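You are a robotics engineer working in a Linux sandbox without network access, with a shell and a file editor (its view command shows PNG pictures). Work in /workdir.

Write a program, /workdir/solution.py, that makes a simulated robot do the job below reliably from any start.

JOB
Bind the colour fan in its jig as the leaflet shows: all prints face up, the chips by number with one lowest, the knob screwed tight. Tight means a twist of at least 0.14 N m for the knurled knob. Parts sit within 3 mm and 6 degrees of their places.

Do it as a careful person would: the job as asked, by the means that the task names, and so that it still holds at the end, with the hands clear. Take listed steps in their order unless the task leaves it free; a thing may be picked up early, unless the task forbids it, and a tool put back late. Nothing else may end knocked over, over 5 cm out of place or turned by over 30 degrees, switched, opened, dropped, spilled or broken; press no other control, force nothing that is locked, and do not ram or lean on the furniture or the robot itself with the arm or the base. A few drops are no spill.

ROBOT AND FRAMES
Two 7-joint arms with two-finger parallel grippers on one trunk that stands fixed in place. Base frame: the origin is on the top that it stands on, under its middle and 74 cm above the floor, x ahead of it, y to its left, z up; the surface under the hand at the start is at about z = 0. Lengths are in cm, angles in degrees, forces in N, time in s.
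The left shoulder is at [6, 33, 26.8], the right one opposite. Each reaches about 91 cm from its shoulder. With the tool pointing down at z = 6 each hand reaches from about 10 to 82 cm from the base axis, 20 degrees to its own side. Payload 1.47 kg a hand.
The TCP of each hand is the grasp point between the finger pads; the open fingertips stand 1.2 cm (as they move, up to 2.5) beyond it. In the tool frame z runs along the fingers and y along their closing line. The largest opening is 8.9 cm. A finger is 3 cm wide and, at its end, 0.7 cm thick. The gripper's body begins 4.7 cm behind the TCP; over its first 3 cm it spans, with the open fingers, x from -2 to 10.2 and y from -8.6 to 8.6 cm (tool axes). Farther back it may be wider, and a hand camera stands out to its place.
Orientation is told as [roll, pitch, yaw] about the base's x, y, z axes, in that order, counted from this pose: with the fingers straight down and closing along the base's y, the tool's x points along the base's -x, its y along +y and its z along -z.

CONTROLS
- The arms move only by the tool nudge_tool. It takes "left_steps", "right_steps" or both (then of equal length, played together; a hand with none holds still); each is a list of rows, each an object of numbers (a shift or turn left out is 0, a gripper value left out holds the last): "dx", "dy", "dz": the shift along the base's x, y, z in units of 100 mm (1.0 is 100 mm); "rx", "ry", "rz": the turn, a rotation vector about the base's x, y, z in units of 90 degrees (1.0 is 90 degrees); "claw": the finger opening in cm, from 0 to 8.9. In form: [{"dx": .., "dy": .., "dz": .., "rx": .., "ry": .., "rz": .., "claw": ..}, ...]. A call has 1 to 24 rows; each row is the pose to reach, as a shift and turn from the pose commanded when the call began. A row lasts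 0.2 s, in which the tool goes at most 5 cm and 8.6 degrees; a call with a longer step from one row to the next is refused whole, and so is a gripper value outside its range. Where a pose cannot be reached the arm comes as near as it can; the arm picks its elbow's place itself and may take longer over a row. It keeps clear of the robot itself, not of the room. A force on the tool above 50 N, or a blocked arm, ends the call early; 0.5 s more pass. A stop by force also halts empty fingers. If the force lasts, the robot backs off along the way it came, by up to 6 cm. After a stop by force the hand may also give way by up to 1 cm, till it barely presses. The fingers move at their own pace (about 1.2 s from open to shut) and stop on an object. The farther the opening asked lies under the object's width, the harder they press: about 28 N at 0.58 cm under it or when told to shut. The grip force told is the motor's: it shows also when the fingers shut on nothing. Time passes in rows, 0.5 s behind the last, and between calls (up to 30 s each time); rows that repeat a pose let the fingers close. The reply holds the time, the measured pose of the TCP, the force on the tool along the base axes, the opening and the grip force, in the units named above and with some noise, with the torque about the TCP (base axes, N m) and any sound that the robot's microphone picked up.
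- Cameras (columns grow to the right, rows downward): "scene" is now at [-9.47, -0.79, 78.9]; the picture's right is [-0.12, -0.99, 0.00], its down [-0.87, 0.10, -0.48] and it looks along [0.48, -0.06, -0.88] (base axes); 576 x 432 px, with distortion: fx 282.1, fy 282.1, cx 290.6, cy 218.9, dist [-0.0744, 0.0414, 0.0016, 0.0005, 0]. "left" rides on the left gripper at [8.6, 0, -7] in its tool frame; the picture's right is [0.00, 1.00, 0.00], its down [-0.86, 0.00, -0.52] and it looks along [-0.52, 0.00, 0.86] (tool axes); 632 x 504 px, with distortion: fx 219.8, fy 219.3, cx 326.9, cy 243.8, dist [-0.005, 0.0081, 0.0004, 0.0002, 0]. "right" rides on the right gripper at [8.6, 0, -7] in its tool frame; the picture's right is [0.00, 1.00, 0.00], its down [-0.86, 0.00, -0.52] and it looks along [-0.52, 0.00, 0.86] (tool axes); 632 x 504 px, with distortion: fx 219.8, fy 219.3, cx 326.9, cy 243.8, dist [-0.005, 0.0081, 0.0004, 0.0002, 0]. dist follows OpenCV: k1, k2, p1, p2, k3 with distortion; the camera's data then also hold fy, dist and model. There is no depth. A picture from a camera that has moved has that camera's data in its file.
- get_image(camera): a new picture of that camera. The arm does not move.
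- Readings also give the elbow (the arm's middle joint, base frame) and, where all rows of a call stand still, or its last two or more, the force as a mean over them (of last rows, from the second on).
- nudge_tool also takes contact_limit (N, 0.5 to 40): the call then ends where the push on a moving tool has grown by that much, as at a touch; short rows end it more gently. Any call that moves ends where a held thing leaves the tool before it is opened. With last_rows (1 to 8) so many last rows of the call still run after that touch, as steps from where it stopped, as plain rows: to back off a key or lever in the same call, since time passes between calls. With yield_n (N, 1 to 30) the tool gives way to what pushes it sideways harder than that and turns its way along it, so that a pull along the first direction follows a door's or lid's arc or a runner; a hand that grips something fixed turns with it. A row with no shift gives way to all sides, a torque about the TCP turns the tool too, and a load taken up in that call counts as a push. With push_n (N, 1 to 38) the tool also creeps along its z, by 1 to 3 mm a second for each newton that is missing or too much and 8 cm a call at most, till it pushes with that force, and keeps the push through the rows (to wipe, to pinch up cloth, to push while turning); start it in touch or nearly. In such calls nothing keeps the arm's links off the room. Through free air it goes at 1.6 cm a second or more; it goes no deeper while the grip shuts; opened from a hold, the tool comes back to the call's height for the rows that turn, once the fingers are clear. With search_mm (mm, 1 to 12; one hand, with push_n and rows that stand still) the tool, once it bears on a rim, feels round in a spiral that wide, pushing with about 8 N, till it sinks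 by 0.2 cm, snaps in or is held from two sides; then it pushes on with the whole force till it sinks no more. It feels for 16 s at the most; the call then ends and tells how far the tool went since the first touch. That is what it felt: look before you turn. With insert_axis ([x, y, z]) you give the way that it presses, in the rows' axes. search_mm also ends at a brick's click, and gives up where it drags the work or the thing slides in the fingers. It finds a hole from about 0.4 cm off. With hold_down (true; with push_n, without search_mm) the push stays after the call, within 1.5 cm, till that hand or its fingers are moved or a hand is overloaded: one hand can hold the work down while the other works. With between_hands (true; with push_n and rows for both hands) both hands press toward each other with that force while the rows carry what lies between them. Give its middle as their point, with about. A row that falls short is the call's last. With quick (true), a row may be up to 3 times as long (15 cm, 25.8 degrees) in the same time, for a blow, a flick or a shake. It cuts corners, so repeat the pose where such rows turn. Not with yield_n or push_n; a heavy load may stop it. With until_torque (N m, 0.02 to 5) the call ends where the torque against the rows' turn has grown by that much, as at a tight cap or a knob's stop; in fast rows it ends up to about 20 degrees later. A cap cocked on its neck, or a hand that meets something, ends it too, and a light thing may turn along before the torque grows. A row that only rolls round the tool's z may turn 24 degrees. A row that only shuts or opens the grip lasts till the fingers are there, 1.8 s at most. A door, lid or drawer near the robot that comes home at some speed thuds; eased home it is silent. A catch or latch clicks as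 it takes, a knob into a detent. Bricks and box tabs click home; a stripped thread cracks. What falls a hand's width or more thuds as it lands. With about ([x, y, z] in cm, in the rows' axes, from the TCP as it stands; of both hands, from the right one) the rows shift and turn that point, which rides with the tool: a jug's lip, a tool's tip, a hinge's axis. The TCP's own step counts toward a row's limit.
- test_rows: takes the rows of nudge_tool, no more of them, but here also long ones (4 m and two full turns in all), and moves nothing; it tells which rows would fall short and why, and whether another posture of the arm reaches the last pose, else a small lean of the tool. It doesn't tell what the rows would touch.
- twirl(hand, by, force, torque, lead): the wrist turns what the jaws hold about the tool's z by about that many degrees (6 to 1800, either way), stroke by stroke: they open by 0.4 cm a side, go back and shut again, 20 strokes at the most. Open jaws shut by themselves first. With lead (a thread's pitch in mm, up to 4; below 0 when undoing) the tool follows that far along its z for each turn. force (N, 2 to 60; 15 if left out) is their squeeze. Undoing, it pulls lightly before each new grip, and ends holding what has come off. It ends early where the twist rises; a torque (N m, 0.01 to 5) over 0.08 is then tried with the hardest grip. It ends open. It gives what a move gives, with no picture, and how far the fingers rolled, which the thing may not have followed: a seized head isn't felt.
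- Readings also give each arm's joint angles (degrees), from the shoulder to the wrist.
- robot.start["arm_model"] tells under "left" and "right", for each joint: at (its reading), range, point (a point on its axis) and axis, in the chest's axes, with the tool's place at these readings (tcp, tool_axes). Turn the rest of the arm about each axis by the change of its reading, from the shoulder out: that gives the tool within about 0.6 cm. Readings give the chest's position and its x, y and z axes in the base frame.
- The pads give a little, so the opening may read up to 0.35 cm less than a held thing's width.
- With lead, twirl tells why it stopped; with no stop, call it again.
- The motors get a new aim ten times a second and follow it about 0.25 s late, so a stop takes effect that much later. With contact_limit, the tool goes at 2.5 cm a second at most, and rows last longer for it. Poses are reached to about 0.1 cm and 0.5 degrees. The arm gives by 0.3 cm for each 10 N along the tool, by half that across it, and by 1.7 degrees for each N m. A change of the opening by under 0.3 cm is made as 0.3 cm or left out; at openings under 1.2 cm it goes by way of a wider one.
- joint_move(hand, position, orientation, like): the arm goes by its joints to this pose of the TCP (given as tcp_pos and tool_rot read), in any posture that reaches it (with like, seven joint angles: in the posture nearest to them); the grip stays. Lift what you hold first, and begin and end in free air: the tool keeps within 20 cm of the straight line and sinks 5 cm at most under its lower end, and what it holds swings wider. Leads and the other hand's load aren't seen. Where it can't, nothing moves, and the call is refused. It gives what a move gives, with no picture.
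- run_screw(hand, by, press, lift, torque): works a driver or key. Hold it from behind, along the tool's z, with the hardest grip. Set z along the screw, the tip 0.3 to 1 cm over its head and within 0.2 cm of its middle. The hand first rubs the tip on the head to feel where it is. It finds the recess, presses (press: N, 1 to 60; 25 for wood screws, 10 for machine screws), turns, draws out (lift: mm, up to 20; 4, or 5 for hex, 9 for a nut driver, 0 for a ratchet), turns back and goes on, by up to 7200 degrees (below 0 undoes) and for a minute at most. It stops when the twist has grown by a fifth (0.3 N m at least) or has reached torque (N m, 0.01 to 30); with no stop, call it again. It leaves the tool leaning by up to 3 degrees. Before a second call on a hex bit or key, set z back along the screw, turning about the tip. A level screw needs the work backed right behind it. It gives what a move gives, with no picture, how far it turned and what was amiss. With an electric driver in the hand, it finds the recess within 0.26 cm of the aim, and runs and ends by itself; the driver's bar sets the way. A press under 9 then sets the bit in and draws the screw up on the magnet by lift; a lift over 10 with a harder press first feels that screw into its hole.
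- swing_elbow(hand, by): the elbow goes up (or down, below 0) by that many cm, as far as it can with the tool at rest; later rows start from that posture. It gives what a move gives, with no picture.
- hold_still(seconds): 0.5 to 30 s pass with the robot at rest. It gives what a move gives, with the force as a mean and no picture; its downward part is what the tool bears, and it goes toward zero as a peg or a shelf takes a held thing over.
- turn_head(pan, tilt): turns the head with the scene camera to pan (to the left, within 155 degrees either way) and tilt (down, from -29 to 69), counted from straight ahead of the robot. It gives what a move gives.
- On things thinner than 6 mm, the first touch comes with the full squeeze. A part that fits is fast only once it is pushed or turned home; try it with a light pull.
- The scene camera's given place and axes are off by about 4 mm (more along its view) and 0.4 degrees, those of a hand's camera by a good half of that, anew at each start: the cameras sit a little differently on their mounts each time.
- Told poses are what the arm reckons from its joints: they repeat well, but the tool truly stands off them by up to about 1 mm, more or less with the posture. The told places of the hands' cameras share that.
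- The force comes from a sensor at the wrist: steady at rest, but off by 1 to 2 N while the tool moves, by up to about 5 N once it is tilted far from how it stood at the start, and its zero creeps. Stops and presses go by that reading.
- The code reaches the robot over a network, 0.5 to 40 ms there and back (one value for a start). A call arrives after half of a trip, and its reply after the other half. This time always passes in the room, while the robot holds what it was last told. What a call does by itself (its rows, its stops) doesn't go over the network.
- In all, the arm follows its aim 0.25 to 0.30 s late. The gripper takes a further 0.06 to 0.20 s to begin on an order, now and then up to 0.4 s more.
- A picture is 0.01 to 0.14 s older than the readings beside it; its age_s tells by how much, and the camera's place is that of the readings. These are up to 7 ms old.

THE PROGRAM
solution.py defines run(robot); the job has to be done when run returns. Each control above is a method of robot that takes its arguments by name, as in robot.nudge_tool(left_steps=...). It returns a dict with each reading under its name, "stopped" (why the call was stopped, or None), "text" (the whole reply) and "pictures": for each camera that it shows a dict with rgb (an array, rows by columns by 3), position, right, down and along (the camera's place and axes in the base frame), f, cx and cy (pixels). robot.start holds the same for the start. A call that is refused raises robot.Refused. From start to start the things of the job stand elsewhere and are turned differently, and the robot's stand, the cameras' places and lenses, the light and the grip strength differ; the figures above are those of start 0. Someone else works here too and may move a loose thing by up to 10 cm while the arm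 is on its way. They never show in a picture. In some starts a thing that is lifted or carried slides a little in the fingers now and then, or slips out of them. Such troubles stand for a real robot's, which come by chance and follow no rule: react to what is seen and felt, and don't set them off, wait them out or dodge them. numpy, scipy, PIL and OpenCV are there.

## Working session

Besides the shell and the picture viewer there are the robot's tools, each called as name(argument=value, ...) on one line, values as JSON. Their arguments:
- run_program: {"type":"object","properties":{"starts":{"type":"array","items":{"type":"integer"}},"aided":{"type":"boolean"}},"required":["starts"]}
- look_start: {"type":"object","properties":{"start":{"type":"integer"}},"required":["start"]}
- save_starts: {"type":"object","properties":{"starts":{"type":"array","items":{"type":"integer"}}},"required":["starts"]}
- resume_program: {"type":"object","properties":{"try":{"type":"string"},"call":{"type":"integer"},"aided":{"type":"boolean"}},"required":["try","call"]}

Start 0 reads:
clock: 0.0
left_tcp_pos: [38.63, 6.71, 29.34]
left_tool_rot: [-0.1, 0.0, 0.0]
left_force: [0.0, 0.0, 0.0]
left_wrist_torque: [0.0, 0.0, 0.0]
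left_finger_gap: 8.89
left_finger_force: 0.0
left_joint angles: [39.9, -11.6, -1.0, 118.5, -0.1, 73.0, -141.0]
left_elbow: [5.5, 33.48, 56.59]
right_tcp_pos: [38.17, -26.24, 30.69]
right_tool_rot: [0.0, -0.1, 0.0]
right_force: [0.0, 0.0, 0.0]
right_wrist_torque: [0.0, 0.0, 0.0]
right_finger_gap: 8.89
right_finger_force: 0.2
right_joint angles: [72.8, -45.2, -42.5, 129.7, -28.8, 87.2, -138.6]
right_elbow: [4.12, -51.29, 50.19]
chest position: [0.01, 0.0, 26.8]
chest axes: [[1.0, 0.0004, 0.0], [-0.0004, 1.0, 0.0], [0.0, 0.0, 1.0]]
head pan, tilt: [-6.8, 61.3]
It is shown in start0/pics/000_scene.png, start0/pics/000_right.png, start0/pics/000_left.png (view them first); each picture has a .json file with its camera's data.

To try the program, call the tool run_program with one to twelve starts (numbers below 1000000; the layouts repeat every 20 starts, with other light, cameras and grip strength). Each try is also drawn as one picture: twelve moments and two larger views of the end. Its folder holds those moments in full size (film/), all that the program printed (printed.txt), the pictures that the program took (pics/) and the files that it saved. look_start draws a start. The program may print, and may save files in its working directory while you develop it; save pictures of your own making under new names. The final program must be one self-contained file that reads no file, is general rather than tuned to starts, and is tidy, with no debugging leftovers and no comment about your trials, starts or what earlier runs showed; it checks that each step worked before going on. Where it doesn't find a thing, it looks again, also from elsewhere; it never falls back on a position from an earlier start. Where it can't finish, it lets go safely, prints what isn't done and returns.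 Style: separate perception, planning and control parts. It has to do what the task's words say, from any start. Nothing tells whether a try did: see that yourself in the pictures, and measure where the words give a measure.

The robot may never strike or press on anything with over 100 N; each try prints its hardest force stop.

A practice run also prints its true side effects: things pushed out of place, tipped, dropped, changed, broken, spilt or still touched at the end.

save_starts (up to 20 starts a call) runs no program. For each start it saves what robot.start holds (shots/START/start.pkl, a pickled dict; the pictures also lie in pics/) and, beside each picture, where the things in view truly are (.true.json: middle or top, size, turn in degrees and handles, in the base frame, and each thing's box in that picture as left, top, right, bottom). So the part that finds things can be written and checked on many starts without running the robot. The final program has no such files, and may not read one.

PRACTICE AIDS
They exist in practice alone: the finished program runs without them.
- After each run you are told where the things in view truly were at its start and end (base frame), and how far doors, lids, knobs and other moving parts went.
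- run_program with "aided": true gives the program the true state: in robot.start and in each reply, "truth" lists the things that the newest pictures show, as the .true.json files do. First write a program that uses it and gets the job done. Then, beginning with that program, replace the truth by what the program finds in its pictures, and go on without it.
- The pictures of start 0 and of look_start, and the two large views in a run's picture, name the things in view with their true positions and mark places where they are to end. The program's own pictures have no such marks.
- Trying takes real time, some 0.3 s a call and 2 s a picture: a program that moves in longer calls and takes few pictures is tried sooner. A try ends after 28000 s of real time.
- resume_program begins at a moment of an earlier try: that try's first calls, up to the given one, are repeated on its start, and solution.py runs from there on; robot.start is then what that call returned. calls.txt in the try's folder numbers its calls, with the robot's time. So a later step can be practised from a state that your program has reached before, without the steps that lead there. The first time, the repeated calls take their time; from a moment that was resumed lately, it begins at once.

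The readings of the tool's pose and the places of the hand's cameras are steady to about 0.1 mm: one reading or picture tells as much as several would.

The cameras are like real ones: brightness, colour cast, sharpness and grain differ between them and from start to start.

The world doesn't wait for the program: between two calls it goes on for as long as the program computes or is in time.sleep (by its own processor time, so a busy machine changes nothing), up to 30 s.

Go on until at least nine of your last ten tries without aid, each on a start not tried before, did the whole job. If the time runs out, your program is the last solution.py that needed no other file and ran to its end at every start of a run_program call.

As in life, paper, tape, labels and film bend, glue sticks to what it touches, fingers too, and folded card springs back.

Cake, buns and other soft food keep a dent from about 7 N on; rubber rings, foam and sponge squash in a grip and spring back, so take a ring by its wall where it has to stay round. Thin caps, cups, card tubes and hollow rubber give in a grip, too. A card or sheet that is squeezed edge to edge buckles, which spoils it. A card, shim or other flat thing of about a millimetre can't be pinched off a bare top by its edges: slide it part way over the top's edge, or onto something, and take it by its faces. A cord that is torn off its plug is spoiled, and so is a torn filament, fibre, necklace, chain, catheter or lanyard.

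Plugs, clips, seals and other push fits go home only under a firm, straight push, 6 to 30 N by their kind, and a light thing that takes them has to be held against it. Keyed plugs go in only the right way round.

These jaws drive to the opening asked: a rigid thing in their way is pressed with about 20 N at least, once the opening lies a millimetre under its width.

```bash
cd /workdir; ls -laR . | head -50; cat start0/pics/*.json; nproc; python3 --version
```

```text
.:
total 16
drwxr-xr-x  4 agent agent 4096 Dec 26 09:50 .
drwxr-xr-x 22 root  root  4096 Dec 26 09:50 ..
drwxr-xr-x  2 agent agent 4096 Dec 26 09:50 pics
drwxr-xr-x  3 agent agent 4096 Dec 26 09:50 start0

./pics:
total 8
drwxr-xr-x 2 agent agent 4096 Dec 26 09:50 .
drwxr-xr-x 4 agent agent 4096 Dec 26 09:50 ..

./start0:
total 12
drwxr-xr-x 3 agent agent 4096 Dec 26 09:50 .
drwxr-xr-x 4 agent agent 4096 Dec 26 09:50 ..
drwxr-xr-x 2 agent agent 4096 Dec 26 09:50 pics

./start0/pics:
total 1176
drwxr-xr-x 2 agent agent   4096 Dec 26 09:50 .
drwxr-xr-x 3 agent agent   4096 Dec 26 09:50 ..
-rw-r--r-- 1 agent agent    268 Jan  1  1970 000_left.json
-rw-r--r-- 1 agent agent 453730 Jan  1  1970 000_left.png
-rw-r--r-- 1 agent agent    271 Jan  1  1970 000_right.json
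-rw-r--r-- 1 agent agent 405270 Jan  1  1970 000_right.png
-rw-r--r-- 1 agent agent    270 Jan  1  1970 000_scene.json
-rw-r--r-- 1 agent agent 321146 Jan  1  1970 000_scene.png
{"position": [30.2, 6.68, 36.39], "right": [0.0001, 1.0, -0.0037], "down": [0.8565, 0.0018, 0.5162], "along": [0.5162, -0.0032, -0.8565], "f": 219.8, "cx": 326.9, "cy": 243.8, "fy": 219.3, "dist": [-0.005, 0.0081, 0.0004, 0.0002, 0], "model": "radial", "age_s": 0.033}{"position": [29.59, -26.25, 37.73], "right": [0.0008, 1.0, -0.0022], "down": [0.8554, 0.0005, 0.5179], "along": [0.5179, -0.0023, -0.8554], "f": 219.8, "cx": 326.9, "cy": 243.8, "fy": 219.3, "dist": [-0.005, 0.0081, 0.0004, 0.0002, 0], "model": "radial", "age_s": 0.032}{"position": [-9.47, -0.79, 78.9], "right": [-0.1182, -0.993, 0.0], "down": [-0.8709, 0.1037, -0.4804], "along": [0.477, -0.0568, -0.877], "f": 282.1, "cx": 290.6, "cy": 218.9, "fy": 282.1, "dist": [-0.0744, 0.0414, 0.0016, 0.0005, 0], "model": "radial", "age_s": 0.027}2
Python 3.13.15
```

View /workdir/start0/pics/000_scene.png

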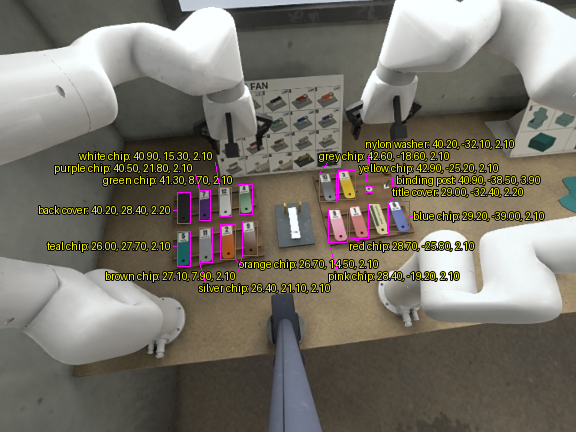

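View /workdir/start0/pics/000_right.png

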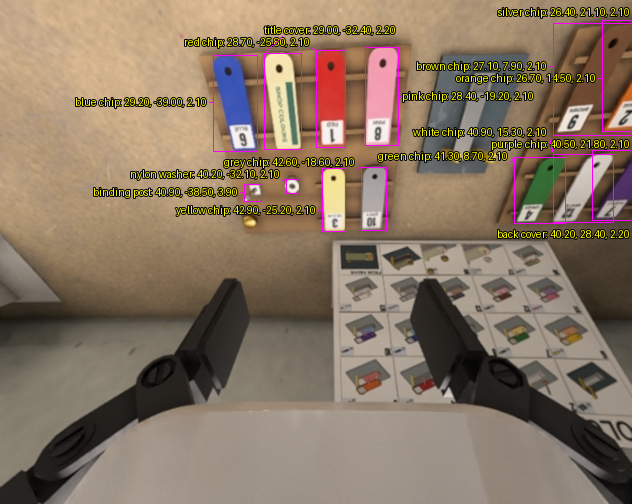

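View /workdir/start0/pics/000_left.png

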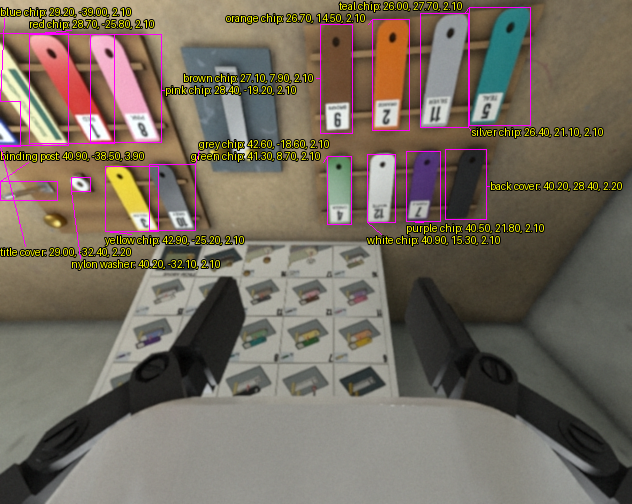

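save_starts(starts=[0,1,2,3,4,5,6,7,8,9,10,11,12,13,14,15,16,17,18,19])

```text
shots/0: start.pkl, pics/000_scene.true.json, pics/000_right.true.json, pics/000_left.true.json
shots/1: start.pkl, pics/000_scene.true.json, pics/000_right.true.json, pics/000_left.true.json
shots/2: start.pkl, pics/000_scene.true.json, pics/000_right.true.json, pics/000_left.true.json
shots/3: start.pkl, pics/000_scene.true.json, pics/000_right.true.json, pics/000_left.true.json
shots/4: start.pkl, pics/000_scene.true.json, pics/000_right.true.json, pics/000_left.true.json
shots/5: start.pkl, pics/000_scene.true.json, pics/000_right.true.json, pics/000_left.true.json
shots/6: start.pkl, pics/000_scene.true.json, pics/000_right.true.json, pics/000_left.true.json
shots/7: start.pkl, pics/000_scene.true.json, pics/000_right.true.json, pics/000_left.true.json
shots/8: start.pkl, pics/000_scene.true.json, pics/000_right.true.json, pics/000_left.true.json
shots/9: start.pkl, pics/000_scene.true.json, pics/000_right.true.json, pics/000_left.true.json
shots/10: start.pkl, pics/000_scene.true.json, pics/000_right.true.json, pics/000_left.true.json
shots/11: start.pkl, pics/000_scene.true.json, pics/000_right.true.json, pics/000_left.true.json
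shots/12: start.pkl, pics/000_scene.true.json, pics/000_right.true.json, pics/000_left.true.json
shots/13: start.pkl, pics/000_scene.true.json, pics/000_right.true.json, pics/000_left.true.json
shots/14: start.pkl, pics/000_scene.true.json, pics/000_right.true.json, pics/000_left.true.json
shots/15: start.pkl, pics/000_scene.true.json, pics/000_right.true.json, pics/000_left.true.json
shots/16: start.pkl, pics/000_scene.true.json, pics/000_right.true.json, pics/000_left.true.json
shots/17: start.pkl, pics/000_scene.true.json, pics/000_right.true.json, pics/000_left.true.json
shots/18: start.pkl, pics/000_scene.true.json, pics/000_right.true.json, pics/000_left.true.json
shots/19: start.pkl, pics/000_scene.true.json, pics/000_right.true.json, pics/000_left.true.json
```

look_start(start=1)

```text
clock: 0.0
left_tcp_pos: [39.46, 24.19, 30.69]
left_tool_rot: [0.0, 0.0, 0.1]
left_force: [0.0, 0.0, 0.0]
left_wrist_torque: [0.0, 0.0, 0.0]
left_finger_gap: 8.88
left_finger_force: 0.0
left_joint angles: [52.7, -30.8, -29.7, 128.3, -14.9, 79.4, -150.5]
left_elbow: [1.29, 43.41, 54.3]
right_tcp_pos: [46.1, -3.95, 24.28]
right_tool_rot: [0.0, 0.0, 0.1]
right_force: [0.0, 0.0, 0.0]
right_wrist_torque: [0.0, 0.0, 0.0]
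right_finger_gap: 8.88
right_finger_force: 0.0
right_joint angles: [20.3, 4.5, 16.2, 109.4, -1.4, 66.3, -143.1]
right_elbow: [12.41, -29.12, 55.6]
chest position: [-0.01, 0.0, 26.8]
chest axes: [[1.0, 0.0004, 0.0], [-0.0004, 1.0, 0.0], [0.0, 0.0, 1.0]]
pictures: runs/002_start1/pics/000_scene.png, runs/002_start1/pics/000_right.png, runs/002_start1/pics/000_left.png
```

```bash
cd /workdir; ls shots/0 shots/0/pics; cat shots/0/pics/000_scene.true.json; echo; cat shots/0/pics/000_right.true.json; python3 -c "
import pickle
d=pickle.load(open('shots/0/start.pkl','rb'))
for k,v in d.items():
    if k=='pictures':
        for c,p in v.items(): print(c,{a:(b if a!='rgb' else b.shape) for a,b in p.items()})
    else: print(k,v)
"; pip list 2>/dev/null; free -g
```

```text
shots/0:
pics
start.pkl

shots/0/pics:
000_left.json
000_left.png
000_left.true.json
000_right.json
000_right.png
000_right.true.json
000_scene.json
000_scene.png
000_scene.true.json
{"time_s": 0.0, "things": [{"name": "binding post", "centre": [40.9, -38.5, 3.9], "size": [1.6, 1.6, 5.5], "yaw": -88.0, "tilt": 0, "foot_top_z": [1.2, 6.7], "box": [383, 177, 392, 189]}, {"name": "back cover", "centre": [40.2, 28.4, 2.2], "size": [3.6, 11.0, 0.3], "yaw": -87.0, "tilt": 0, "foot_top_z": [2.0, 2.3], "box": [177, 192, 190, 223]}, {"name": "red chip", "centre": [28.7, -25.8, 2.1], "size": [3.6, 11.0, 0.2], "yaw": -88.0, "tilt": 0, "foot_top_z": [2.0, 2.3], "box": [349, 205, 368, 238]}, {"name": "orange chip", "centre": [26.7, 14.5, 2.1], "size": [3.6, 11.0, 0.2], "yaw": -87.0, "tilt": 0, "foot_top_z": [2.0, 2.3], "box": [220, 224, 235, 259]}, {"name": "yellow chip", "centre": [42.9, -25.2, 2.1], "size": [3.6, 11.0, 0.2], "yaw": -88.0, "tilt": 0, "foot_top_z": [2.0, 2.3], "box": [338, 170, 355, 199]}, {"name": "green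 chip", "centre": [41.3, 8.7, 2.1], "size": [3.6, 11.0, 0.2], "yaw": -87.0, "tilt": 0, "foot_top_z": [2.0, 2.3], "box": [239, 184, 252, 214]}, {"name": "teal chip", "centre": [26.0, 27.7, 2.1], "size": [3.6, 11.0, 0.2], "yaw": -87.0, "tilt": 0, "foot_top_z": [2.0, 2.3], "box": [177, 231, 190, 266]}, {"name": "blue chip", "centre": [29.2, -39.0, 2.1], "size": [3.6, 11.0, 0.2], "yaw": -88.0, "tilt": 0, "foot_top_z": [2.0, 2.3], "box": [387, 201, 409, 231]}, {"name": "purple chip", "centre": [40.5, 21.8, 2.1], "size": [3.6, 11.0, 0.2], "yaw": -87.0, "tilt": 0, "foot_top_z": [2.0, 2.3], "box": [199, 190, 210, 220]}, {"name": "pink chip", "centre": [28.4, -19.2, 2.1], "size": [3.6, 11.0, 0.2], "yaw": -88.0, "tilt": 0, "foot_top_z": [2.0, 2.3], "box": [328, 209, 347, 242]}, {"name": "brown chip", "centre": [27.1, 7.9, 2.1], "size": [3.6, 11.0, 0.2], "yaw": -87.0, "tilt": 0, "foot_top_z": [2.0, 2.3], "box": [242, 221, 257, 255]}, {"name": "grey chip", "centre": [42.6, -18.6, 2.1], "size": [3.6, 11.0, 0.2], "yaw": -88.0, "tilt": 0, "foot_top_z": [2.0, 2.3], "box": [319, 173, 336, 201]}, {"name": "silver chip", "centre": [26.4, 21.1, 2.1], "size": [3.6, 11.0, 0.2], "yaw": -87.0, "tilt": 0, "foot_top_z": [2.0, 2.3], "box": [199, 227, 212, 262]}, {"name": "white chip", "centre": [40.9, 15.3, 2.1], "size": [3.6, 11.0, 0.2], "yaw": -87.0, "tilt": 0, "foot_top_z": [2.0, 2.3], "box": [219, 187, 231, 216]}, {"name": "title cover", "centre": [29.0, -32.4, 2.2], "size": [3.6, 11.0, 0.3], "yaw": -88.0, "tilt": 0, "foot_top_z": [2.0, 2.3], "box": [368, 203, 388, 235]}, {"name": "nylon washer", "centre": [40.2, -32.1, 2.1], "size": [2.2, 2.2, 0.4], "yaw": -88.0, "tilt": 0, "foot_top_z": [1.9, 2.3], "box": [365, 186, 373, 192]}]}
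{"time_s": 0.0, "things": [{"name": "binding post", "centre": [40.9, -38.5, 3.9], "size": [1.6, 1.6, 5.5], "yaw": -88.0, "tilt": 0, "foot_top_z": [1.2, 6.7], "box": [244, 184, 261, 201]}, {"name": "back cover", "centre": [40.2, 28.4, 2.2], "size": [3.6, 11.0, 0.3], "yaw": -87.0, "tilt": 0, "foot_top_z": [2.0, 2.3], "box": [634, 180, 663, 218]}, {"name": "red chip", "centre": [28.7, -25.8, 2.1], "size": [3.6, 11.0, 0.2], "yaw": -88.0, "tilt": 0, "foot_top_z": [2.0, 2.3], "box": [316, 50, 345, 147]}, {"name": "orange chip", "centre": [26.7, 14.5, 2.1], "size": [3.6, 11.0, 0.2], "yaw": -87.0, "tilt": 0, "foot_top_z": [2.0, 2.3], "box": [602, 20, 674, 131]}, {"name": "yellow chip", "centre": [42.9, -25.2, 2.1], "size": [3.6, 11.0, 0.2], "yaw": -88.0, "tilt": 0, "foot_top_z": [2.0, 2.3], "box": [322, 168, 345, 231]}, {"name": "green chip", "centre": [41.3, 8.7, 2.1], "size": [3.6, 11.0, 0.2], "yaw": -87.0, "tilt": 0, "foot_top_z": [2.0, 2.3], "box": [514, 157, 565, 223]}, {"name": "teal chip", "centre": [26.0, 27.7, 2.1], "size": [3.6, 11.0, 0.2], "yaw": -87.0, "tilt": 0, "foot_top_z": [2.0, 2.3]}, {"name": "blue chip", "centre": [29.2, -39.0, 2.1], "size": [3.6, 11.0, 0.2], "yaw": -88.0, "tilt": 0, "foot_top_z": [2.0, 2.3], "box": [213, 55, 257, 151]}, {"name": "purple chip", "centre": [40.5, 21.8, 2.1], "size": [3.6, 11.0, 0.2], "yaw": -87.0, "tilt": 0, "foot_top_z": [2.0, 2.3], "box": [592, 150, 663, 220]}, {"name": "pink chip", "centre": [28.4, -19.2, 2.1], "size": [3.6, 11.0, 0.2], "yaw": -88.0, "tilt": 0, "foot_top_z": [2.0, 2.3], "box": [365, 47, 398, 145]}, {"name": "brown chip", "centre": [27.1, 7.9, 2.1], "size": [3.6, 11.0, 0.2], "yaw": -87.0, "tilt": 0, "foot_top_z": [2.0, 2.3], "box": [553, 23, 636, 135]}, {"name": "grey chip", "centre": [42.6, -18.6, 2.1], "size":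 [3.6, 11.0, 0.2], "yaw": -88.0, "tilt": 0, "foot_top_z": [2.0, 2.3], "box": [361, 167, 386, 230]}, {"name": "silver chip", "centre": [26.4, 21.1, 2.1], "size": [3.6, 11.0, 0.2], "yaw": -87.0, "tilt": 0, "foot_top_z": [2.0, 2.3], "box": [656, 112, 666, 127]}, {"name": "white chip", "centre": [40.9, 15.3, 2.1], "size": [3.6, 11.0, 0.2], "yaw": -87.0, "tilt": 0, "foot_top_z": [2.0, 2.3], "box": [553, 154, 613, 222]}, {"name": "title cover", "centre": [29.0, -32.4, 2.2], "size": [3.6, 11.0, 0.3], "yaw": -88.0, "tilt": 0, "foot_top_z": [2.0, 2.3], "box": [264, 53, 301, 149]}, {"name": "nylon washer", "centre": [40.2, -32.1, 2.1], "size": [2.2, 2.2, 0.4], "yaw": -88.0, "tilt": 0, "foot_top_z": [1.9, 2.3], "box": [286, 179, 299, 193]}]}stopped None
text clock: 0.0
left_tcp_pos: [38.63, 6.71, 29.34]
left_tool_rot: [-0.1, 0.0, 0.0]
left_force: [0.0, 0.0, 0.0]
left_wrist_torque: [0.0, 0.0, 0.0]
left_finger_gap: 8.89
left_finger_force: 0.0
left_joint angles: [39.9, -11.6, -1.0, 118.5, -0.1, 73.0, -141.0]
left_elbow: [5.5, 33.48, 56.59]
right_tcp_pos: [38.17, -26.24, 30.69]
right_tool_rot: [0.0, -0.1, 0.0]
right_force: [0.0, 0.0, 0.0]
right_wrist_torque: [0.0, 0.0, 0.0]
right_finger_gap: 8.89
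right_finger_force: 0.2
right_joint angles: [72.8, -45.2, -42.5, 129.7, -28.8, 87.2, -138.6]
right_elbow: [4.12, -51.29, 50.19]
chest position: [0.01, 0.0, 26.8]
chest axes: [[1.0, 0.0004, 0.0], [-0.0004, 1.0, 0.0], [0.0, 0.0, 1.0]]
head pan, tilt: [-6.8, 61.3]
clock 0.0
left_tcp_pos [38.63, 6.71, 29.34]
left_tool_rot [-0.1, 0.0, 0.0]
left_force [0.0, 0.0, 0.0]
left_wrist_torque [0.0, 0.0, 0.0]
left_finger_gap 8.89
left_finger_force 0.0
left_joint angles [39.9, -11.6, -1.0, 118.5, -0.1, 73.0, -141.0]
left_elbow [5.5, 33.48, 56.59]
right_tcp_pos [38.17, -26.24, 30.69]
right_tool_rot [0.0, -0.1, 0.0]
right_force [0.0, 0.0, 0.0]
right_wrist_torque [0.0, 0.0, 0.0]
right_finger_gap 8.89
right_finger_force 0.2
right_joint angles [72.8, -45.2, -42.5, 129.7, -28.8, 87.2, -138.6]
right_elbow [4.12, -51.29, 50.19]
chest position [0.01, 0.0, 26.8]
chest axes [[1.0, 0.0004, 0.0], [-0.0004, 1.0, 0.0], [0.0, 0.0, 1.0]]
head pan, tilt [-6.8, 61.3]
scene {'position': array([-9.47, -0.79, 78.9 ]), 'right': array([-0.1182, -0.993 ,  0.    ]), 'down': array([-0.8709,  0.1037, -0.4804]), 'along': array([ 0.477 , -0.0568, -0.877 ]), 'f': 282.1, 'cx': 290.6, 'cy': 218.9, 'fy': 282.1, 'dist': array([-0.0744,  0.0414,  0.0016,  0.0005,  0.    ]), 'model': 'radial', 'age_s': 0.027, 'rgb': (432, 576, 3)}
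right {'position': array([ 29.59, -26.25,  37.73]), 'right': array([ 8.0e-04,  1.0e+00, -2.2e-03]), 'down': array([8.554e-01, 5.000e-04, 5.179e-01]), 'along': array([ 0.5179, -0.0023, -0.8554]), 'f': 219.8, 'cx': 326.9, 'cy': 243.8, 'fy': 219.3, 'dist': array([-0.005 ,  0.0081,  0.0004,  0.0002,  0.    ]), 'model': 'radial', 'age_s': 0.032, 'rgb': (504, 632, 3)}
left {'position': array([30.2 ,  6.68, 36.39]), 'right': array([ 1.0e-04,  1.0e+00, -3.7e-03]), 'down': array([0.8565, 0.0018, 0.5162]), 'along': array([ 0.5162, -0.0032, -0.8565]), 'f': 219.8, 'cx': 326.9, 'cy': 243.8, 'fy': 219.3, 'dist': array([-0.005 ,  0.0081,  0.0004,  0.0002,  0.    ]), 'model': 'radial', 'age_s': 0.033, 'rgb': (504, 632, 3)}
arm_model {'left': {'at': [39.93, -11.55, -1.02, 118.46, -0.11, 73.0, -141.04], 'range': [[-175.0, 175.0], [-116.0, 118.0], [-175.0, 175.0], [-3.0, 181.0], [-175.0, 175.0], [-95.0, 178.0], [-175.0, 175.0]], 'point': [[6.0, 33.0, 0.0], [6.0, 33.0, 0.0], [1.5, 36.77, 28.71], [5.5, 33.54, 29.76], [32.74, 11.52, 27.21], [32.74, 11.52, 27.21], [38.65, 6.72, 17.52]], 'axis': [[0.0, 0.0, -1.0], [0.6418, 0.7669, 0.0], [0.1536, -0.1285, -0.9797], [0.6284, 0.7779, -0.0036], [-0.7436, 0.602, 0.2909], [0.6288, 0.7776, -0.0017], [-0.0001, 0.0022, 1.0]], 'slides': [False, False, False, False, False, False, False], 'tcp': [38.65, 6.69, 2.54], 'tool_axes': [[-1.0, 0.0, -0.0001], [0.0, 1.0, -0.0022], [0.0001, -0.0022, -1.0]]}, 'right': {'at': [72.77, -45.2, -42.51, 129.7, -28.78, 87.22, -138.55], 'range': [[-175.0, 175.0], [-116.0, 118.0], [-175.0, 175.0], [-3.0, 181.0], [-175.0, 175.0], [-95.0, 178.0], [-175.0, 175.0]], 'point': [[6.0, -33.0, 0.0], [6.0, -33.0, 0.0], [-0.16, -52.86, 20.65], [4.04, -51.31, 23.39], [32.4, -31.25, 28.55], [32.4, -31.25, 28.55], [38.12, -26.23, 18.86]],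 'axis': [[0.0, 0.0, 1.0], [-0.9551, 0.2962, 0.0], [-0.2102, -0.6778, 0.7046], [-0.563, 0.6731, 0.4795], [0.7492, 0.6607, -0.0477], [-0.6615, 0.75, -0.0016], [0.0017, -0.0006, -1.0]], 'slides': [False, False, False, False, False, False, False], 'tcp': [38.14, -26.24, 3.88], 'tool_axes': [[-1.0, 0.0006, -0.0017], [0.0007, 1.0, -0.0006], [0.0017, -0.0006, -1.0]]}}
               total        used        free      shared  buff/cache   available
Mem:               3           0           3           0           0           3
Swap:              0           0           0
```

View /workdir/runs/002_start1/pics/000_scene.png

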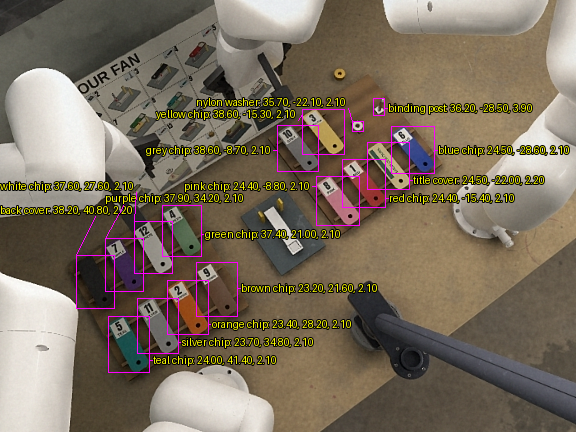

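View /workdir/v/m1.png

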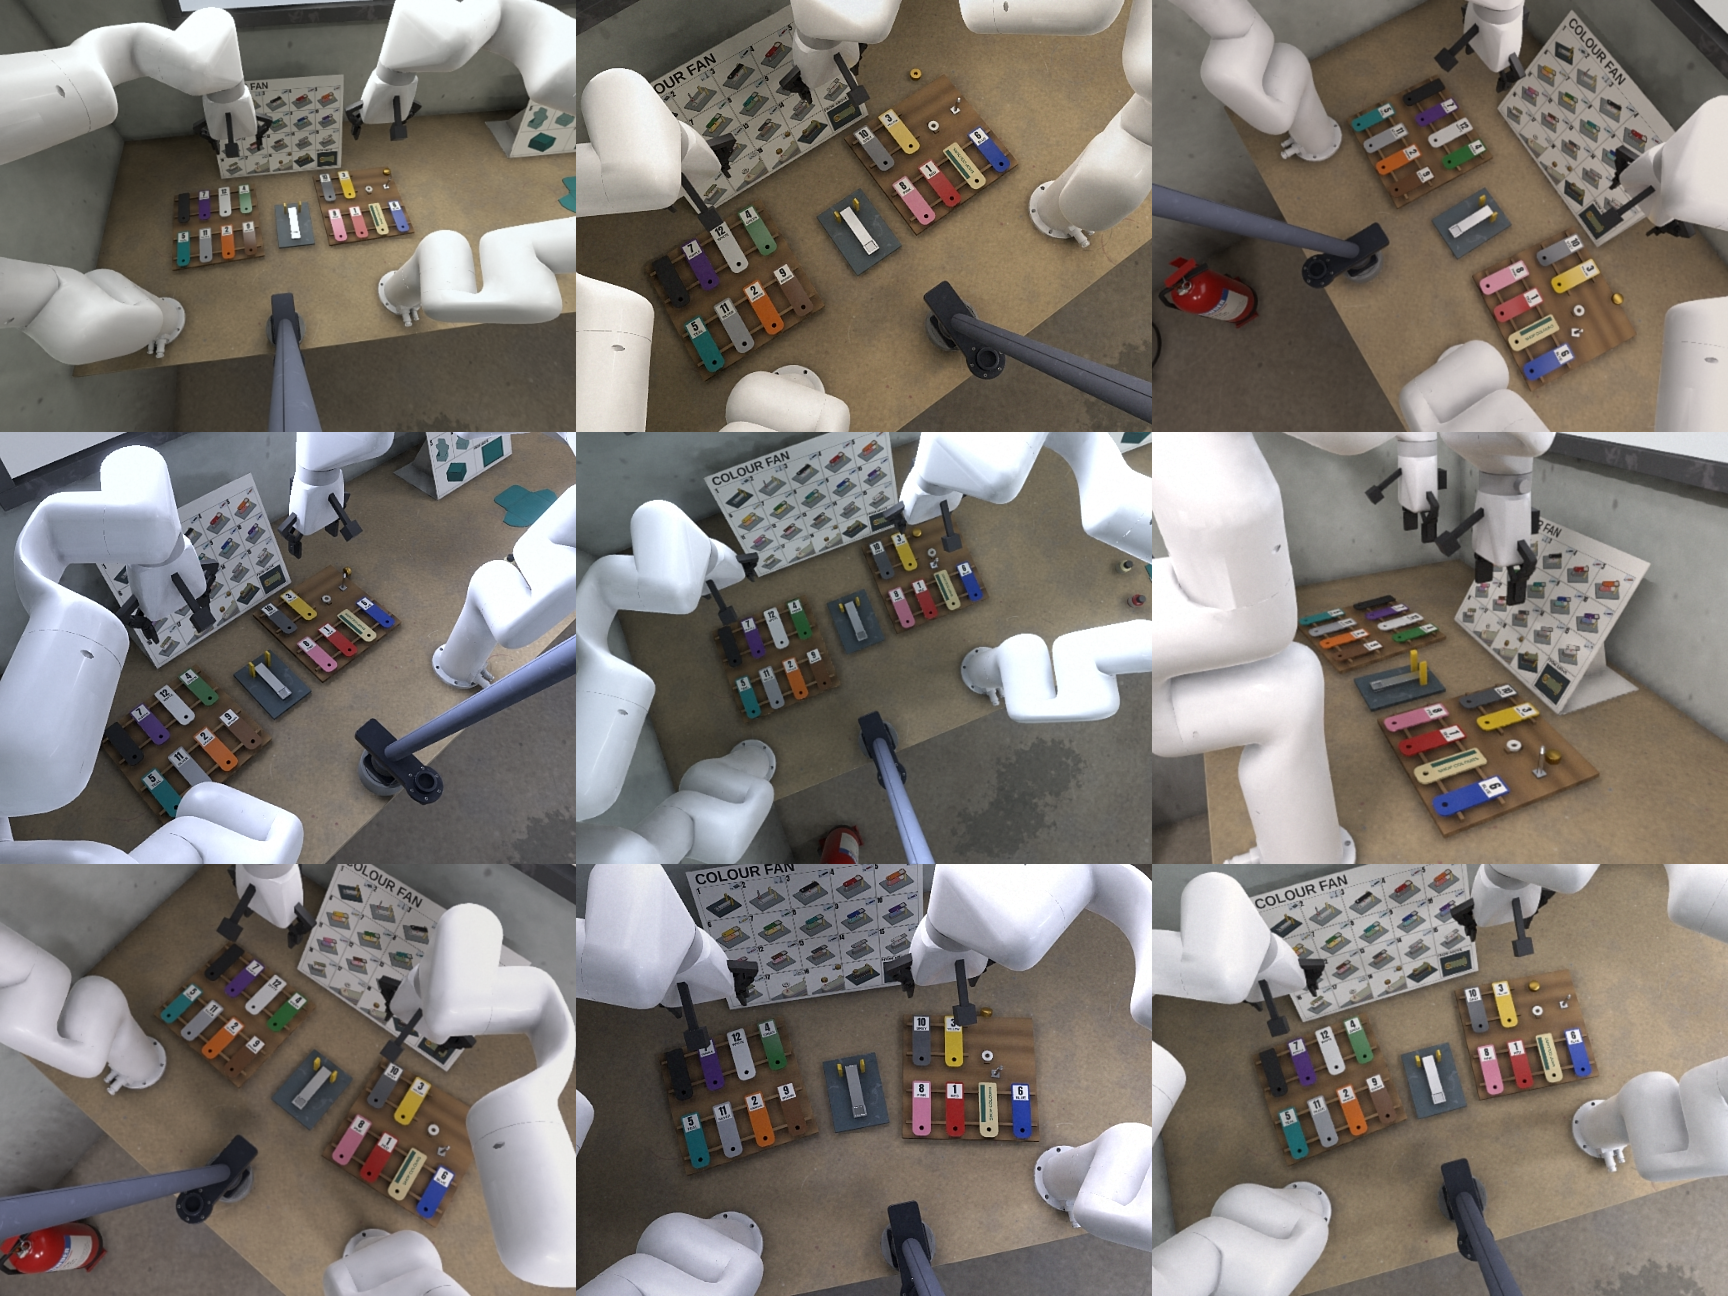

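View /workdir/v/m2.png

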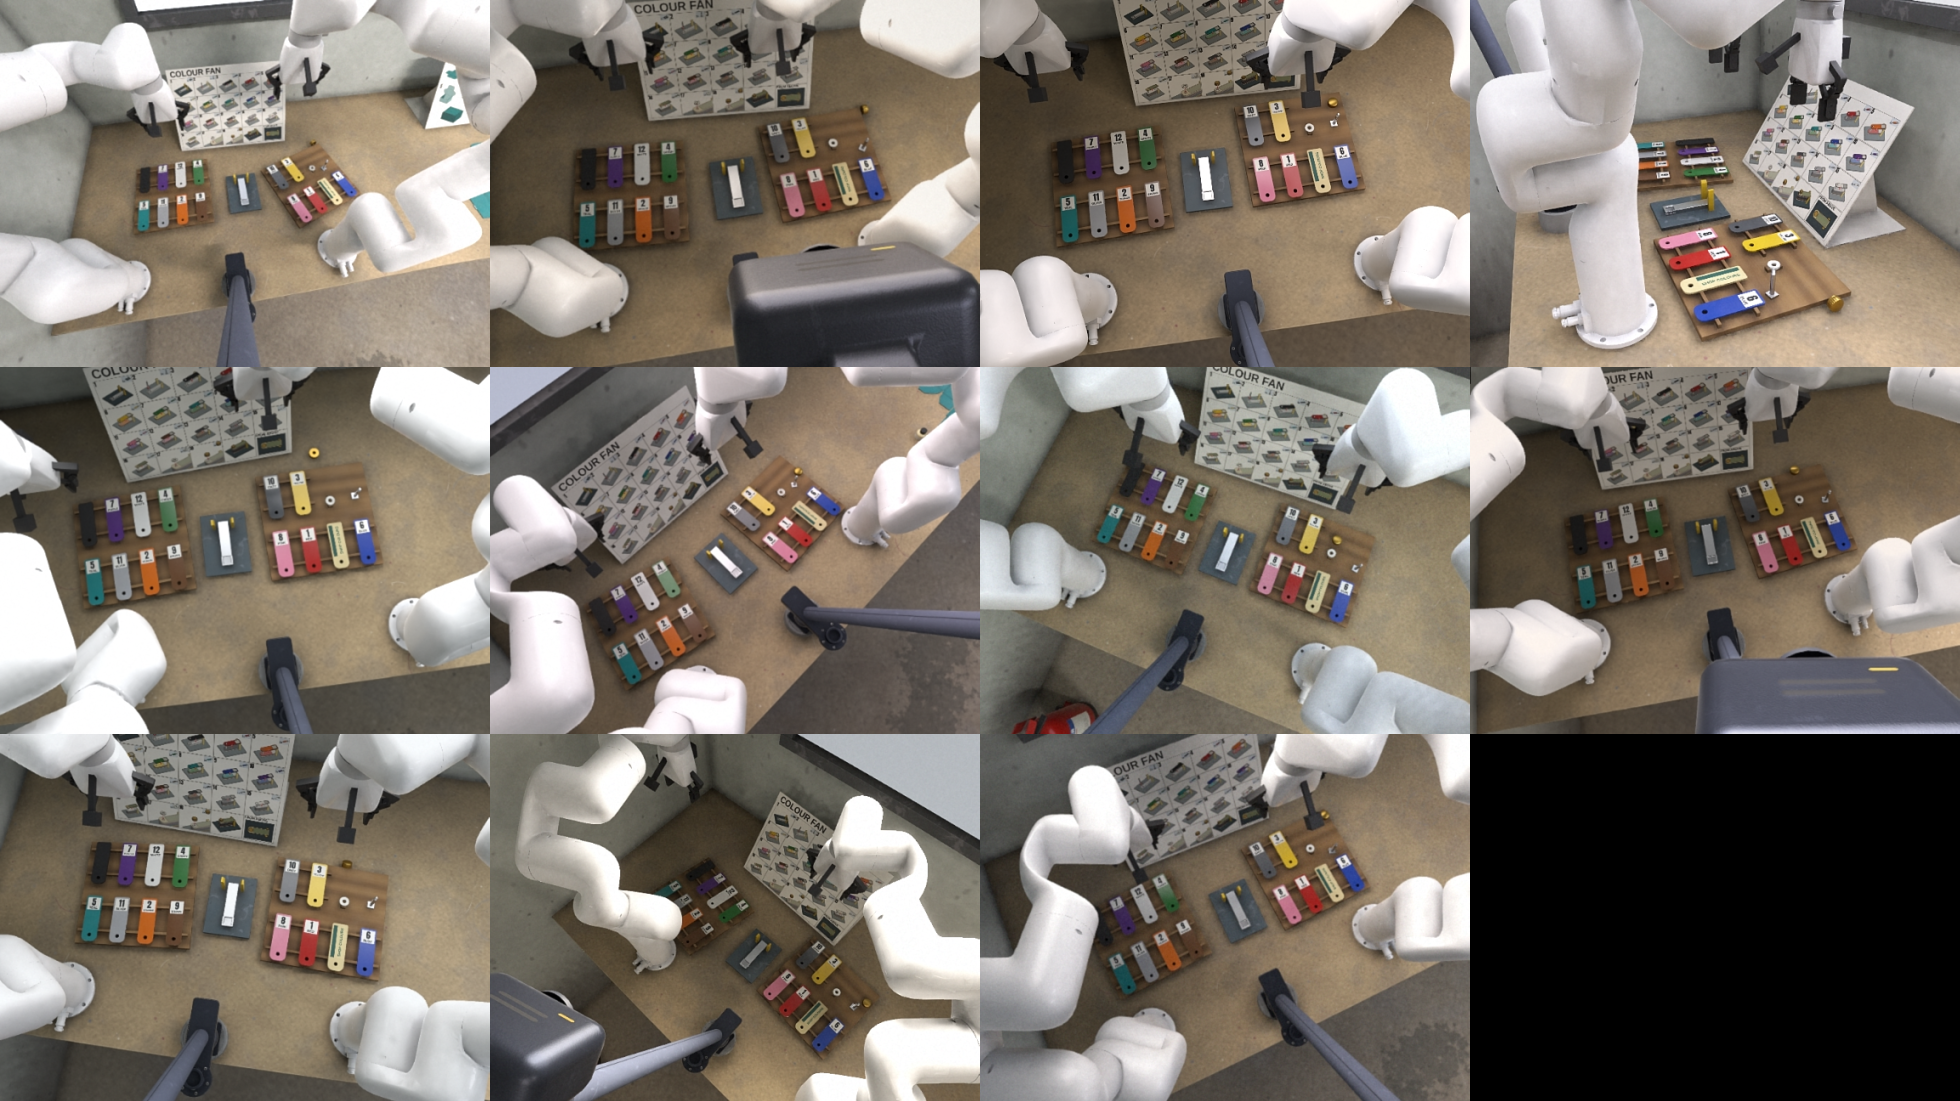

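```bash
cd /workdir; cat > explib.py <<'E'
import numpy as np, pickle
from scipy.spatial.transform import Rotation as Rot
R0=np.diag([-1.,1.,-1.])
def rpy(r): return Rot.from_euler('xyz',r,degrees=True).as_matrix()@R0
class Ex:
    def __init__(s,robot):
        s.r=robot; s.last=robot.start; s.n=0
    def pose(s,h): return np.array(s.last[h+'_tcp_pos']),rpy(s.last[h+'_tool_rot'])
    def go(s,h,p,rot,claw=None,step=3.0,**kw):
        p=np.array(p,float); R=rpy(rot)
        for _ in range(4):
            p0,Ra=s.pose(h)
            d=p-p0; rv=Rot.from_matrix(R@Ra.T).as_rotvec(degrees=True)
            n=max(1,int(np.ceil(max(np.linalg.norm(d)/step,np.linalg.norm(rv)/8))))
            m=min(n,24); rows=[]
            for k in range(1,m+1):
                f=k/n
                row=dict(dx=d[0]*f/10,dy=d[1]*f/10,dz=d[2]*f/10,rx=rv[0]*f/90,ry=rv[1]*f/90,rz=rv[2]*f/90)
                if claw is not None: row['claw']=claw
                rows.append({a:float(b) for a,b in row.items()})
            s.last=s.r.nudge_tool(**{h+'_steps':rows},**kw)
            if m==n or s.last['stopped']: break
        print('go',h,p,rot,'->',s.last[h+'_tcp_pos'],s.last[h+'_tool_rot'],s.last['stopped'],s.last[h+'_force'],s.last['clock'],list(s.last.get('pictures',{})))
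        return s.last
    def look(s,h,target,dist,pitch,yaw,name):
        R=rpy([0,pitch,yaw]); al=R@np.array([-0.517,0,0.856])
        cam=np.array(target)-dist*al
        s.go(h,cam-R@np.array([8.6,0,-7]),[0,pitch,yaw])
        return s.pic(h,name)
    def pic(s,c,name):
        r=s.r.get_image(camera=c)
        d={k:v for k,v in r.items()}
        pickle.dump(d,open(f'ex_{name}.pkl','wb'))
        return r
E
cat explib.py > solution.py; cat >> solution.py <<'E'
def run(robot):
    e=Ex(robot)
    e.go('left',[30,25,30],[0,0,0])
    print(e.last['text'])
    r=e.pic('scene','s0'); print(r['text'], r.keys())
    e.go('right',[38,-5,28],[0,-30,0]); e.pic('right','leaf0')
    e.go('right',[42,-5,22],[0,-40,0]); e.pic('right','leaf1')
    e.go('right',[36,-5,22],[0,0,0]); e.pic('right','jig0')
    e.go('right',[32,-5,12],[0,0,0]); e.pic('right','jig1')
    e.go('right',[28,-5,9],[0,0,0]); e.pic('right','jig2')
    e.go('right',[33,-5,12],[0,0,90]); e.pic('right','jig3')
    e.go('right',[38,-35,14],[0,0,0]); e.pic('right','parts0')
    e.go('right',[41,-35,10],[0,0,0]); e.pic('right','parts1')
E
```

```text
(no output)
```

run_program(starts=[0], aided=true)

```text
start 0: the program ran to its end; ended at 18 s after 18 calls; force stops 0; side effects: none; picture: runs/003_start0/film.png
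truly, at the start (base frame, cm): binding post middle [40.9, -38.5, 3.9], turned -88.0 degrees; back cover middle [40.2, 28.4, 2.2], turned -87.0 degrees; red chip middle [28.7, -25.8, 2.1], turned -88.0 degrees; orange chip middle [26.7, 14.5, 2.1], turned -87.0 degrees; yellow chip middle [42.9, -25.2, 2.1], turned -88.0 degrees; green chip middle [41.3, 8.7, 2.1], turned -87.0 degrees; teal chip middle [26.0, 27.7, 2.1], turned -87.0 degrees; blue chip middle [29.2, -39.0, 2.1], turned -88.0 degrees; purple chip middle [40.5, 21.8, 2.1], turned -87.0 degrees; pink chip middle [28.4, -19.2, 2.1], turned -88.0 degrees; brown chip middle [27.1, 7.9, 2.1], turned -87.0 degrees; grey chip middle [42.6, -18.6, 2.1], turned -88.0 degrees; silver chip middle [26.4, 21.1, 2.1], turned -87.0 degrees; white chip middle [40.9, 15.3, 2.1], turned -87.0 degrees; title cover middle [29.0, -32.4, 2.2], turned -88.0 degrees; nylon washer middle [40.2, -32.1, 2.1], turned -88.0 degrees
truly, at the end (base frame, cm): binding post middle [40.9, -38.5, 3.9], turned -88.0 degrees; back cover middle [40.2, 28.4, 2.2], turned -87.0 degrees; red chip middle [28.7, -25.8, 2.1], turned -88.0 degrees; orange chip middle [26.7, 14.5, 2.1], turned -87.0 degrees; yellow chip middle [42.9, -25.2, 2.1], turned -88.0 degrees; green chip middle [41.3, 8.7, 2.1], turned -87.0 degrees; teal chip middle [26.0, 27.7, 2.1], turned -87.0 degrees; blue chip middle [29.2, -39.0, 2.1], turned -88.0 degrees; purple chip middle [40.5, 21.8, 2.1], turned -87.0 degrees; pink chip middle [28.4, -19.2, 2.1], turned -88.0 degrees; brown chip middle [27.1, 7.9, 2.1], turned -87.0 degrees; grey chip middle [42.6, -18.6, 2.1], turned -88.0 degrees; silver chip middle [26.4, 21.1, 2.1], turned -87.0 degrees; white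 chip middle [40.9, 15.3, 2.1], turned -87.0 degrees; title cover middle [29.0, -32.4, 2.2], turned -88.0 degrees; nylon washer middle [40.2, -32.1, 2.1], turned -88.0 degrees
go left [30. 25. 30.] [0, 0, 0] -> [32.62, 19.61, 29.69] [-0.2, 0.0, 0.0] stopped in row 7 (left hand): the arm was blocked (forearm on something outside); the commanded pose is now the measured one [-0.1, 0.1, -0.3] 2.7 []
clock: 2.7
left_tcp_pos: [32.62, 19.61, 29.69]
left_tool_rot: [-0.2, 0.0, 0.0]
left_force: [-0.1, 0.1, -0.3]
left_wrist_torque: [-0.02, -0.01, 0.0]
left_finger_gap: 8.89
left_finger_force: 0.1
left_joint angles: [31.7, -36.0, -3.9, 137.4, -2.2, 78.5, -151.0]
left_elbow: [-4.79, 40.1, 53.59]
right_tcp_pos: [38.17, -26.24, 30.68]
right_tool_rot: [0.0, -0.1, 0.0]
right_force: [0.1, -0.2, -0.1]
right_wrist_torque: [0.02, 0.01, 0.01]
right_finger_gap: 8.89
right_finger_force: 0.0
right_joint angles: [72.8, -45.2, -42.5, 129.7, -28.8, 87.2, -138.6]
right_elbow: [4.01, -51.29, 50.2]
left joints allow a turn about the tool's z of: [110.0, -350.0]
the left forearm leant on something, up to 44 N
chest position: [0.01, 0.0, 26.8]
chest axes: [[1.0, 0.0, 0.0], [0.0, 1.0, 0.0], [0.0, 0.0, 1.0]]
head pan, tilt: [-6.8, 61.3]
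hardest press of base, trunk or arm so far: 44 N
stops so far: 1
stopped in row 7 (left hand): the arm was blocked (forearm on something outside); the commanded pose is now the measured one
taken dict_keys(['stopped', 'text', 'taken', 'truth', 'pictures'])
go right [38. -5. 28.] [0, -30, 0] -> [38.0, -4.88, 27.94] [-0.1, -30.0, 0.0] None [-1.6, 0.5, 0.3] 5.0 []
go right [42. -5. 22.] [0, -40, 0] -> [41.9, -5.11, 22.03] [-0.1, -40.0, -0.1] None [-2.3, 0.7, 0.5] 6.2 []
go right [36. -5. 22.] [0, 0, 0] -> [36.07, -4.93, 22.04] [0.5, 0.0, 0.0] None [0.1, -0.2, -0.2] 8.1 []
go right [32. -5. 12.] [0, 0, 0] -> [31.99, -5.03, 12.01] [-0.3, 0.1, -0.1] None [-0.1, 0.0, -0.1] 9.5 []
go right [28. -5.  9.] [0, 0, 0] -> [28.01, -5.03, 8.99] [-0.2, 0.0, 0.3] None [0.0, 0.0, 0.0] 10.5 []
go right [33. -5. 12.] [0, 0, 90] -> [32.98, -4.97, 11.88] [0.1, -0.1, 89.9] None [-0.2, -0.1, -0.1] 13.7 []
go right [ 38. -35.  14.] [0, 0, 0] -> [38.03, -35.08, 14.15] [0.4, -0.2, -0.1] None [-0.2, -0.1, 0.1] 16.9 []
go right [ 41. -35.  10.] [0, 0, 0] -> [40.99, -34.97, 9.91] [-0.2, 0.5, 0.0] None [-0.2, -0.2, 0.0] 17.9 []
```

View /workdir/runs/003_start0/film.png

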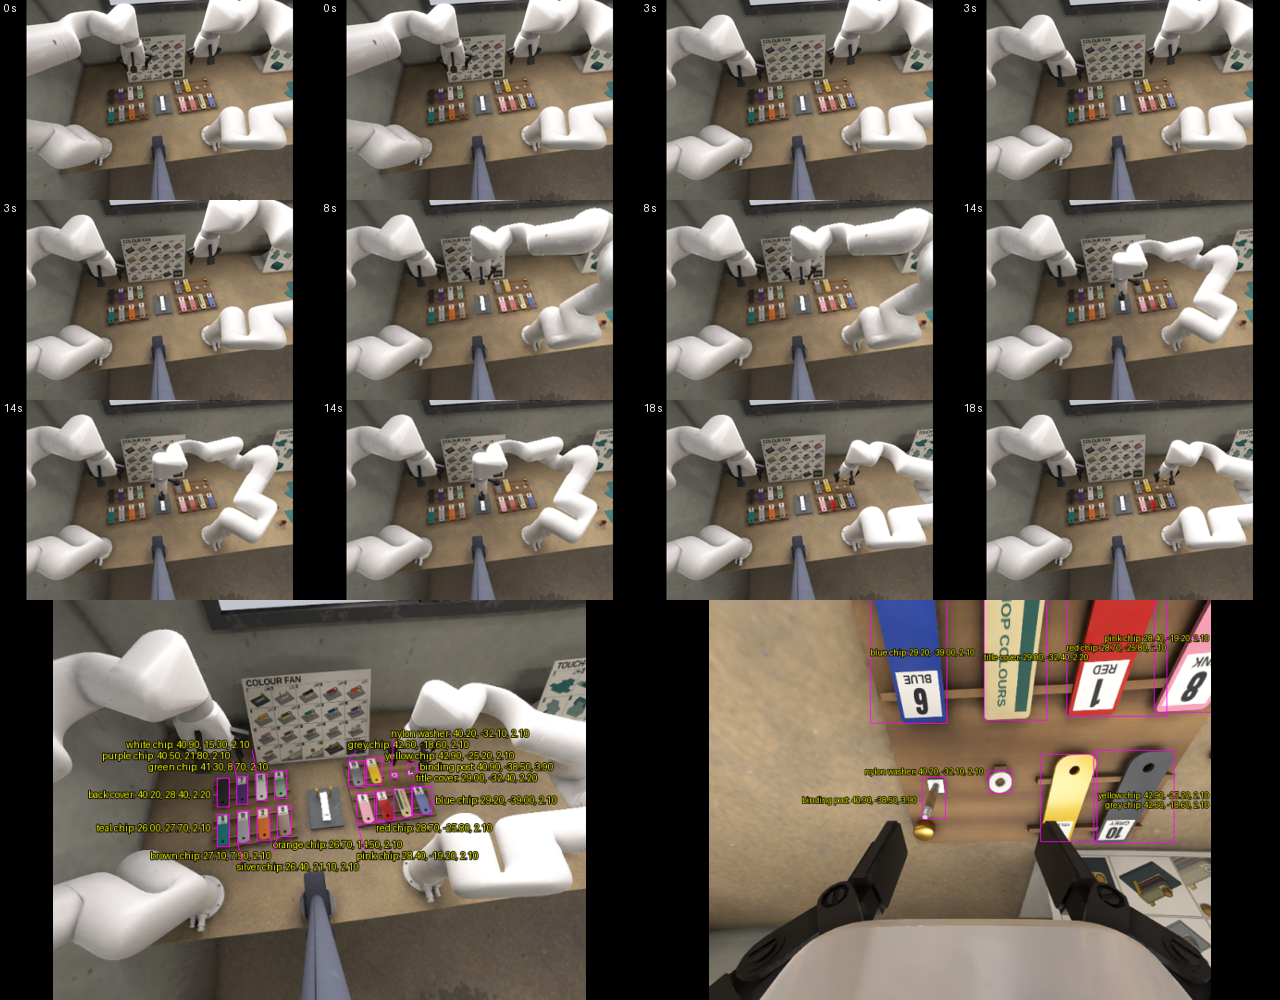

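```bash
cd /workdir; ls -R runs/003_start0 | head -80; cat runs/003_start0/calls.txt | cut -c1-200; ls
```

```text
runs/003_start0:
calls.txt
ex_jig0.pkl
ex_jig1.pkl
ex_jig2.pkl
ex_jig3.pkl
ex_leaf0.pkl
ex_leaf1.pkl
ex_parts0.pkl
ex_parts1.pkl
ex_s0.pkl
film
film.png
pics
printed.txt
solution.py

runs/003_start0/film:
00_0s.png
01_0s.png
02_3s.png
03_3s.png
04_3s.png
05_8s.png
06_8s.png
07_14s.png
08_14s.png
09_14s.png
10_18s.png
11_18s.png

runs/003_start0/pics:
000_left.json
000_left.png
000_right.json
000_right.png
000_scene.json
000_scene.png
002_scene.json
002_scene.png
004_right.json
004_right.png
006_right.json
006_right.png
009_right.json
009_right.png
011_right.json
011_right.png
013_right.json
013_right.png
016_right.json
016_right.png
018_right.json
018_right.png
020_right.json
020_right.png
1 2.7 s nudge_tool
2 2.7 s get_image
3 5.0 s nudge_tool
4 5.0 s get_image
5 6.2 s nudge_tool
6 6.3 s get_image
7 8.1 s nudge_tool
8 8.1 s get_image
9 9.5 s nudge_tool
10 9.5 s get_image
11 10.5 s nudge_tool
12 10.6 s get_image
13 13.7 s nudge_tool
14 13.7 s get_image
15 16.9 s nudge_tool
16 16.9 s get_image
17 17.9 s nudge_tool
18 17.9 s get_image
explib.py
pics
runs
shots
solution.py
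start0
tools_montage.py
v
```

```bash
cd /workdir; python3 -c "
from tools_montage import *
P='runs/003_start0/pics/'
montage([cv2.imread(P+f)[::-1,::-1] for f in ['004_right.png','006_right.png']],2,'v/a.png',1.5)
montage([cv2.imread(P+f)[::-1,::-1] for f in ['009_right.png','011_right.png','013_right.png','016_right.png','018_right.png','020_right.png']],3,'v/b.png',1)
"
```

```text
(no output)
```

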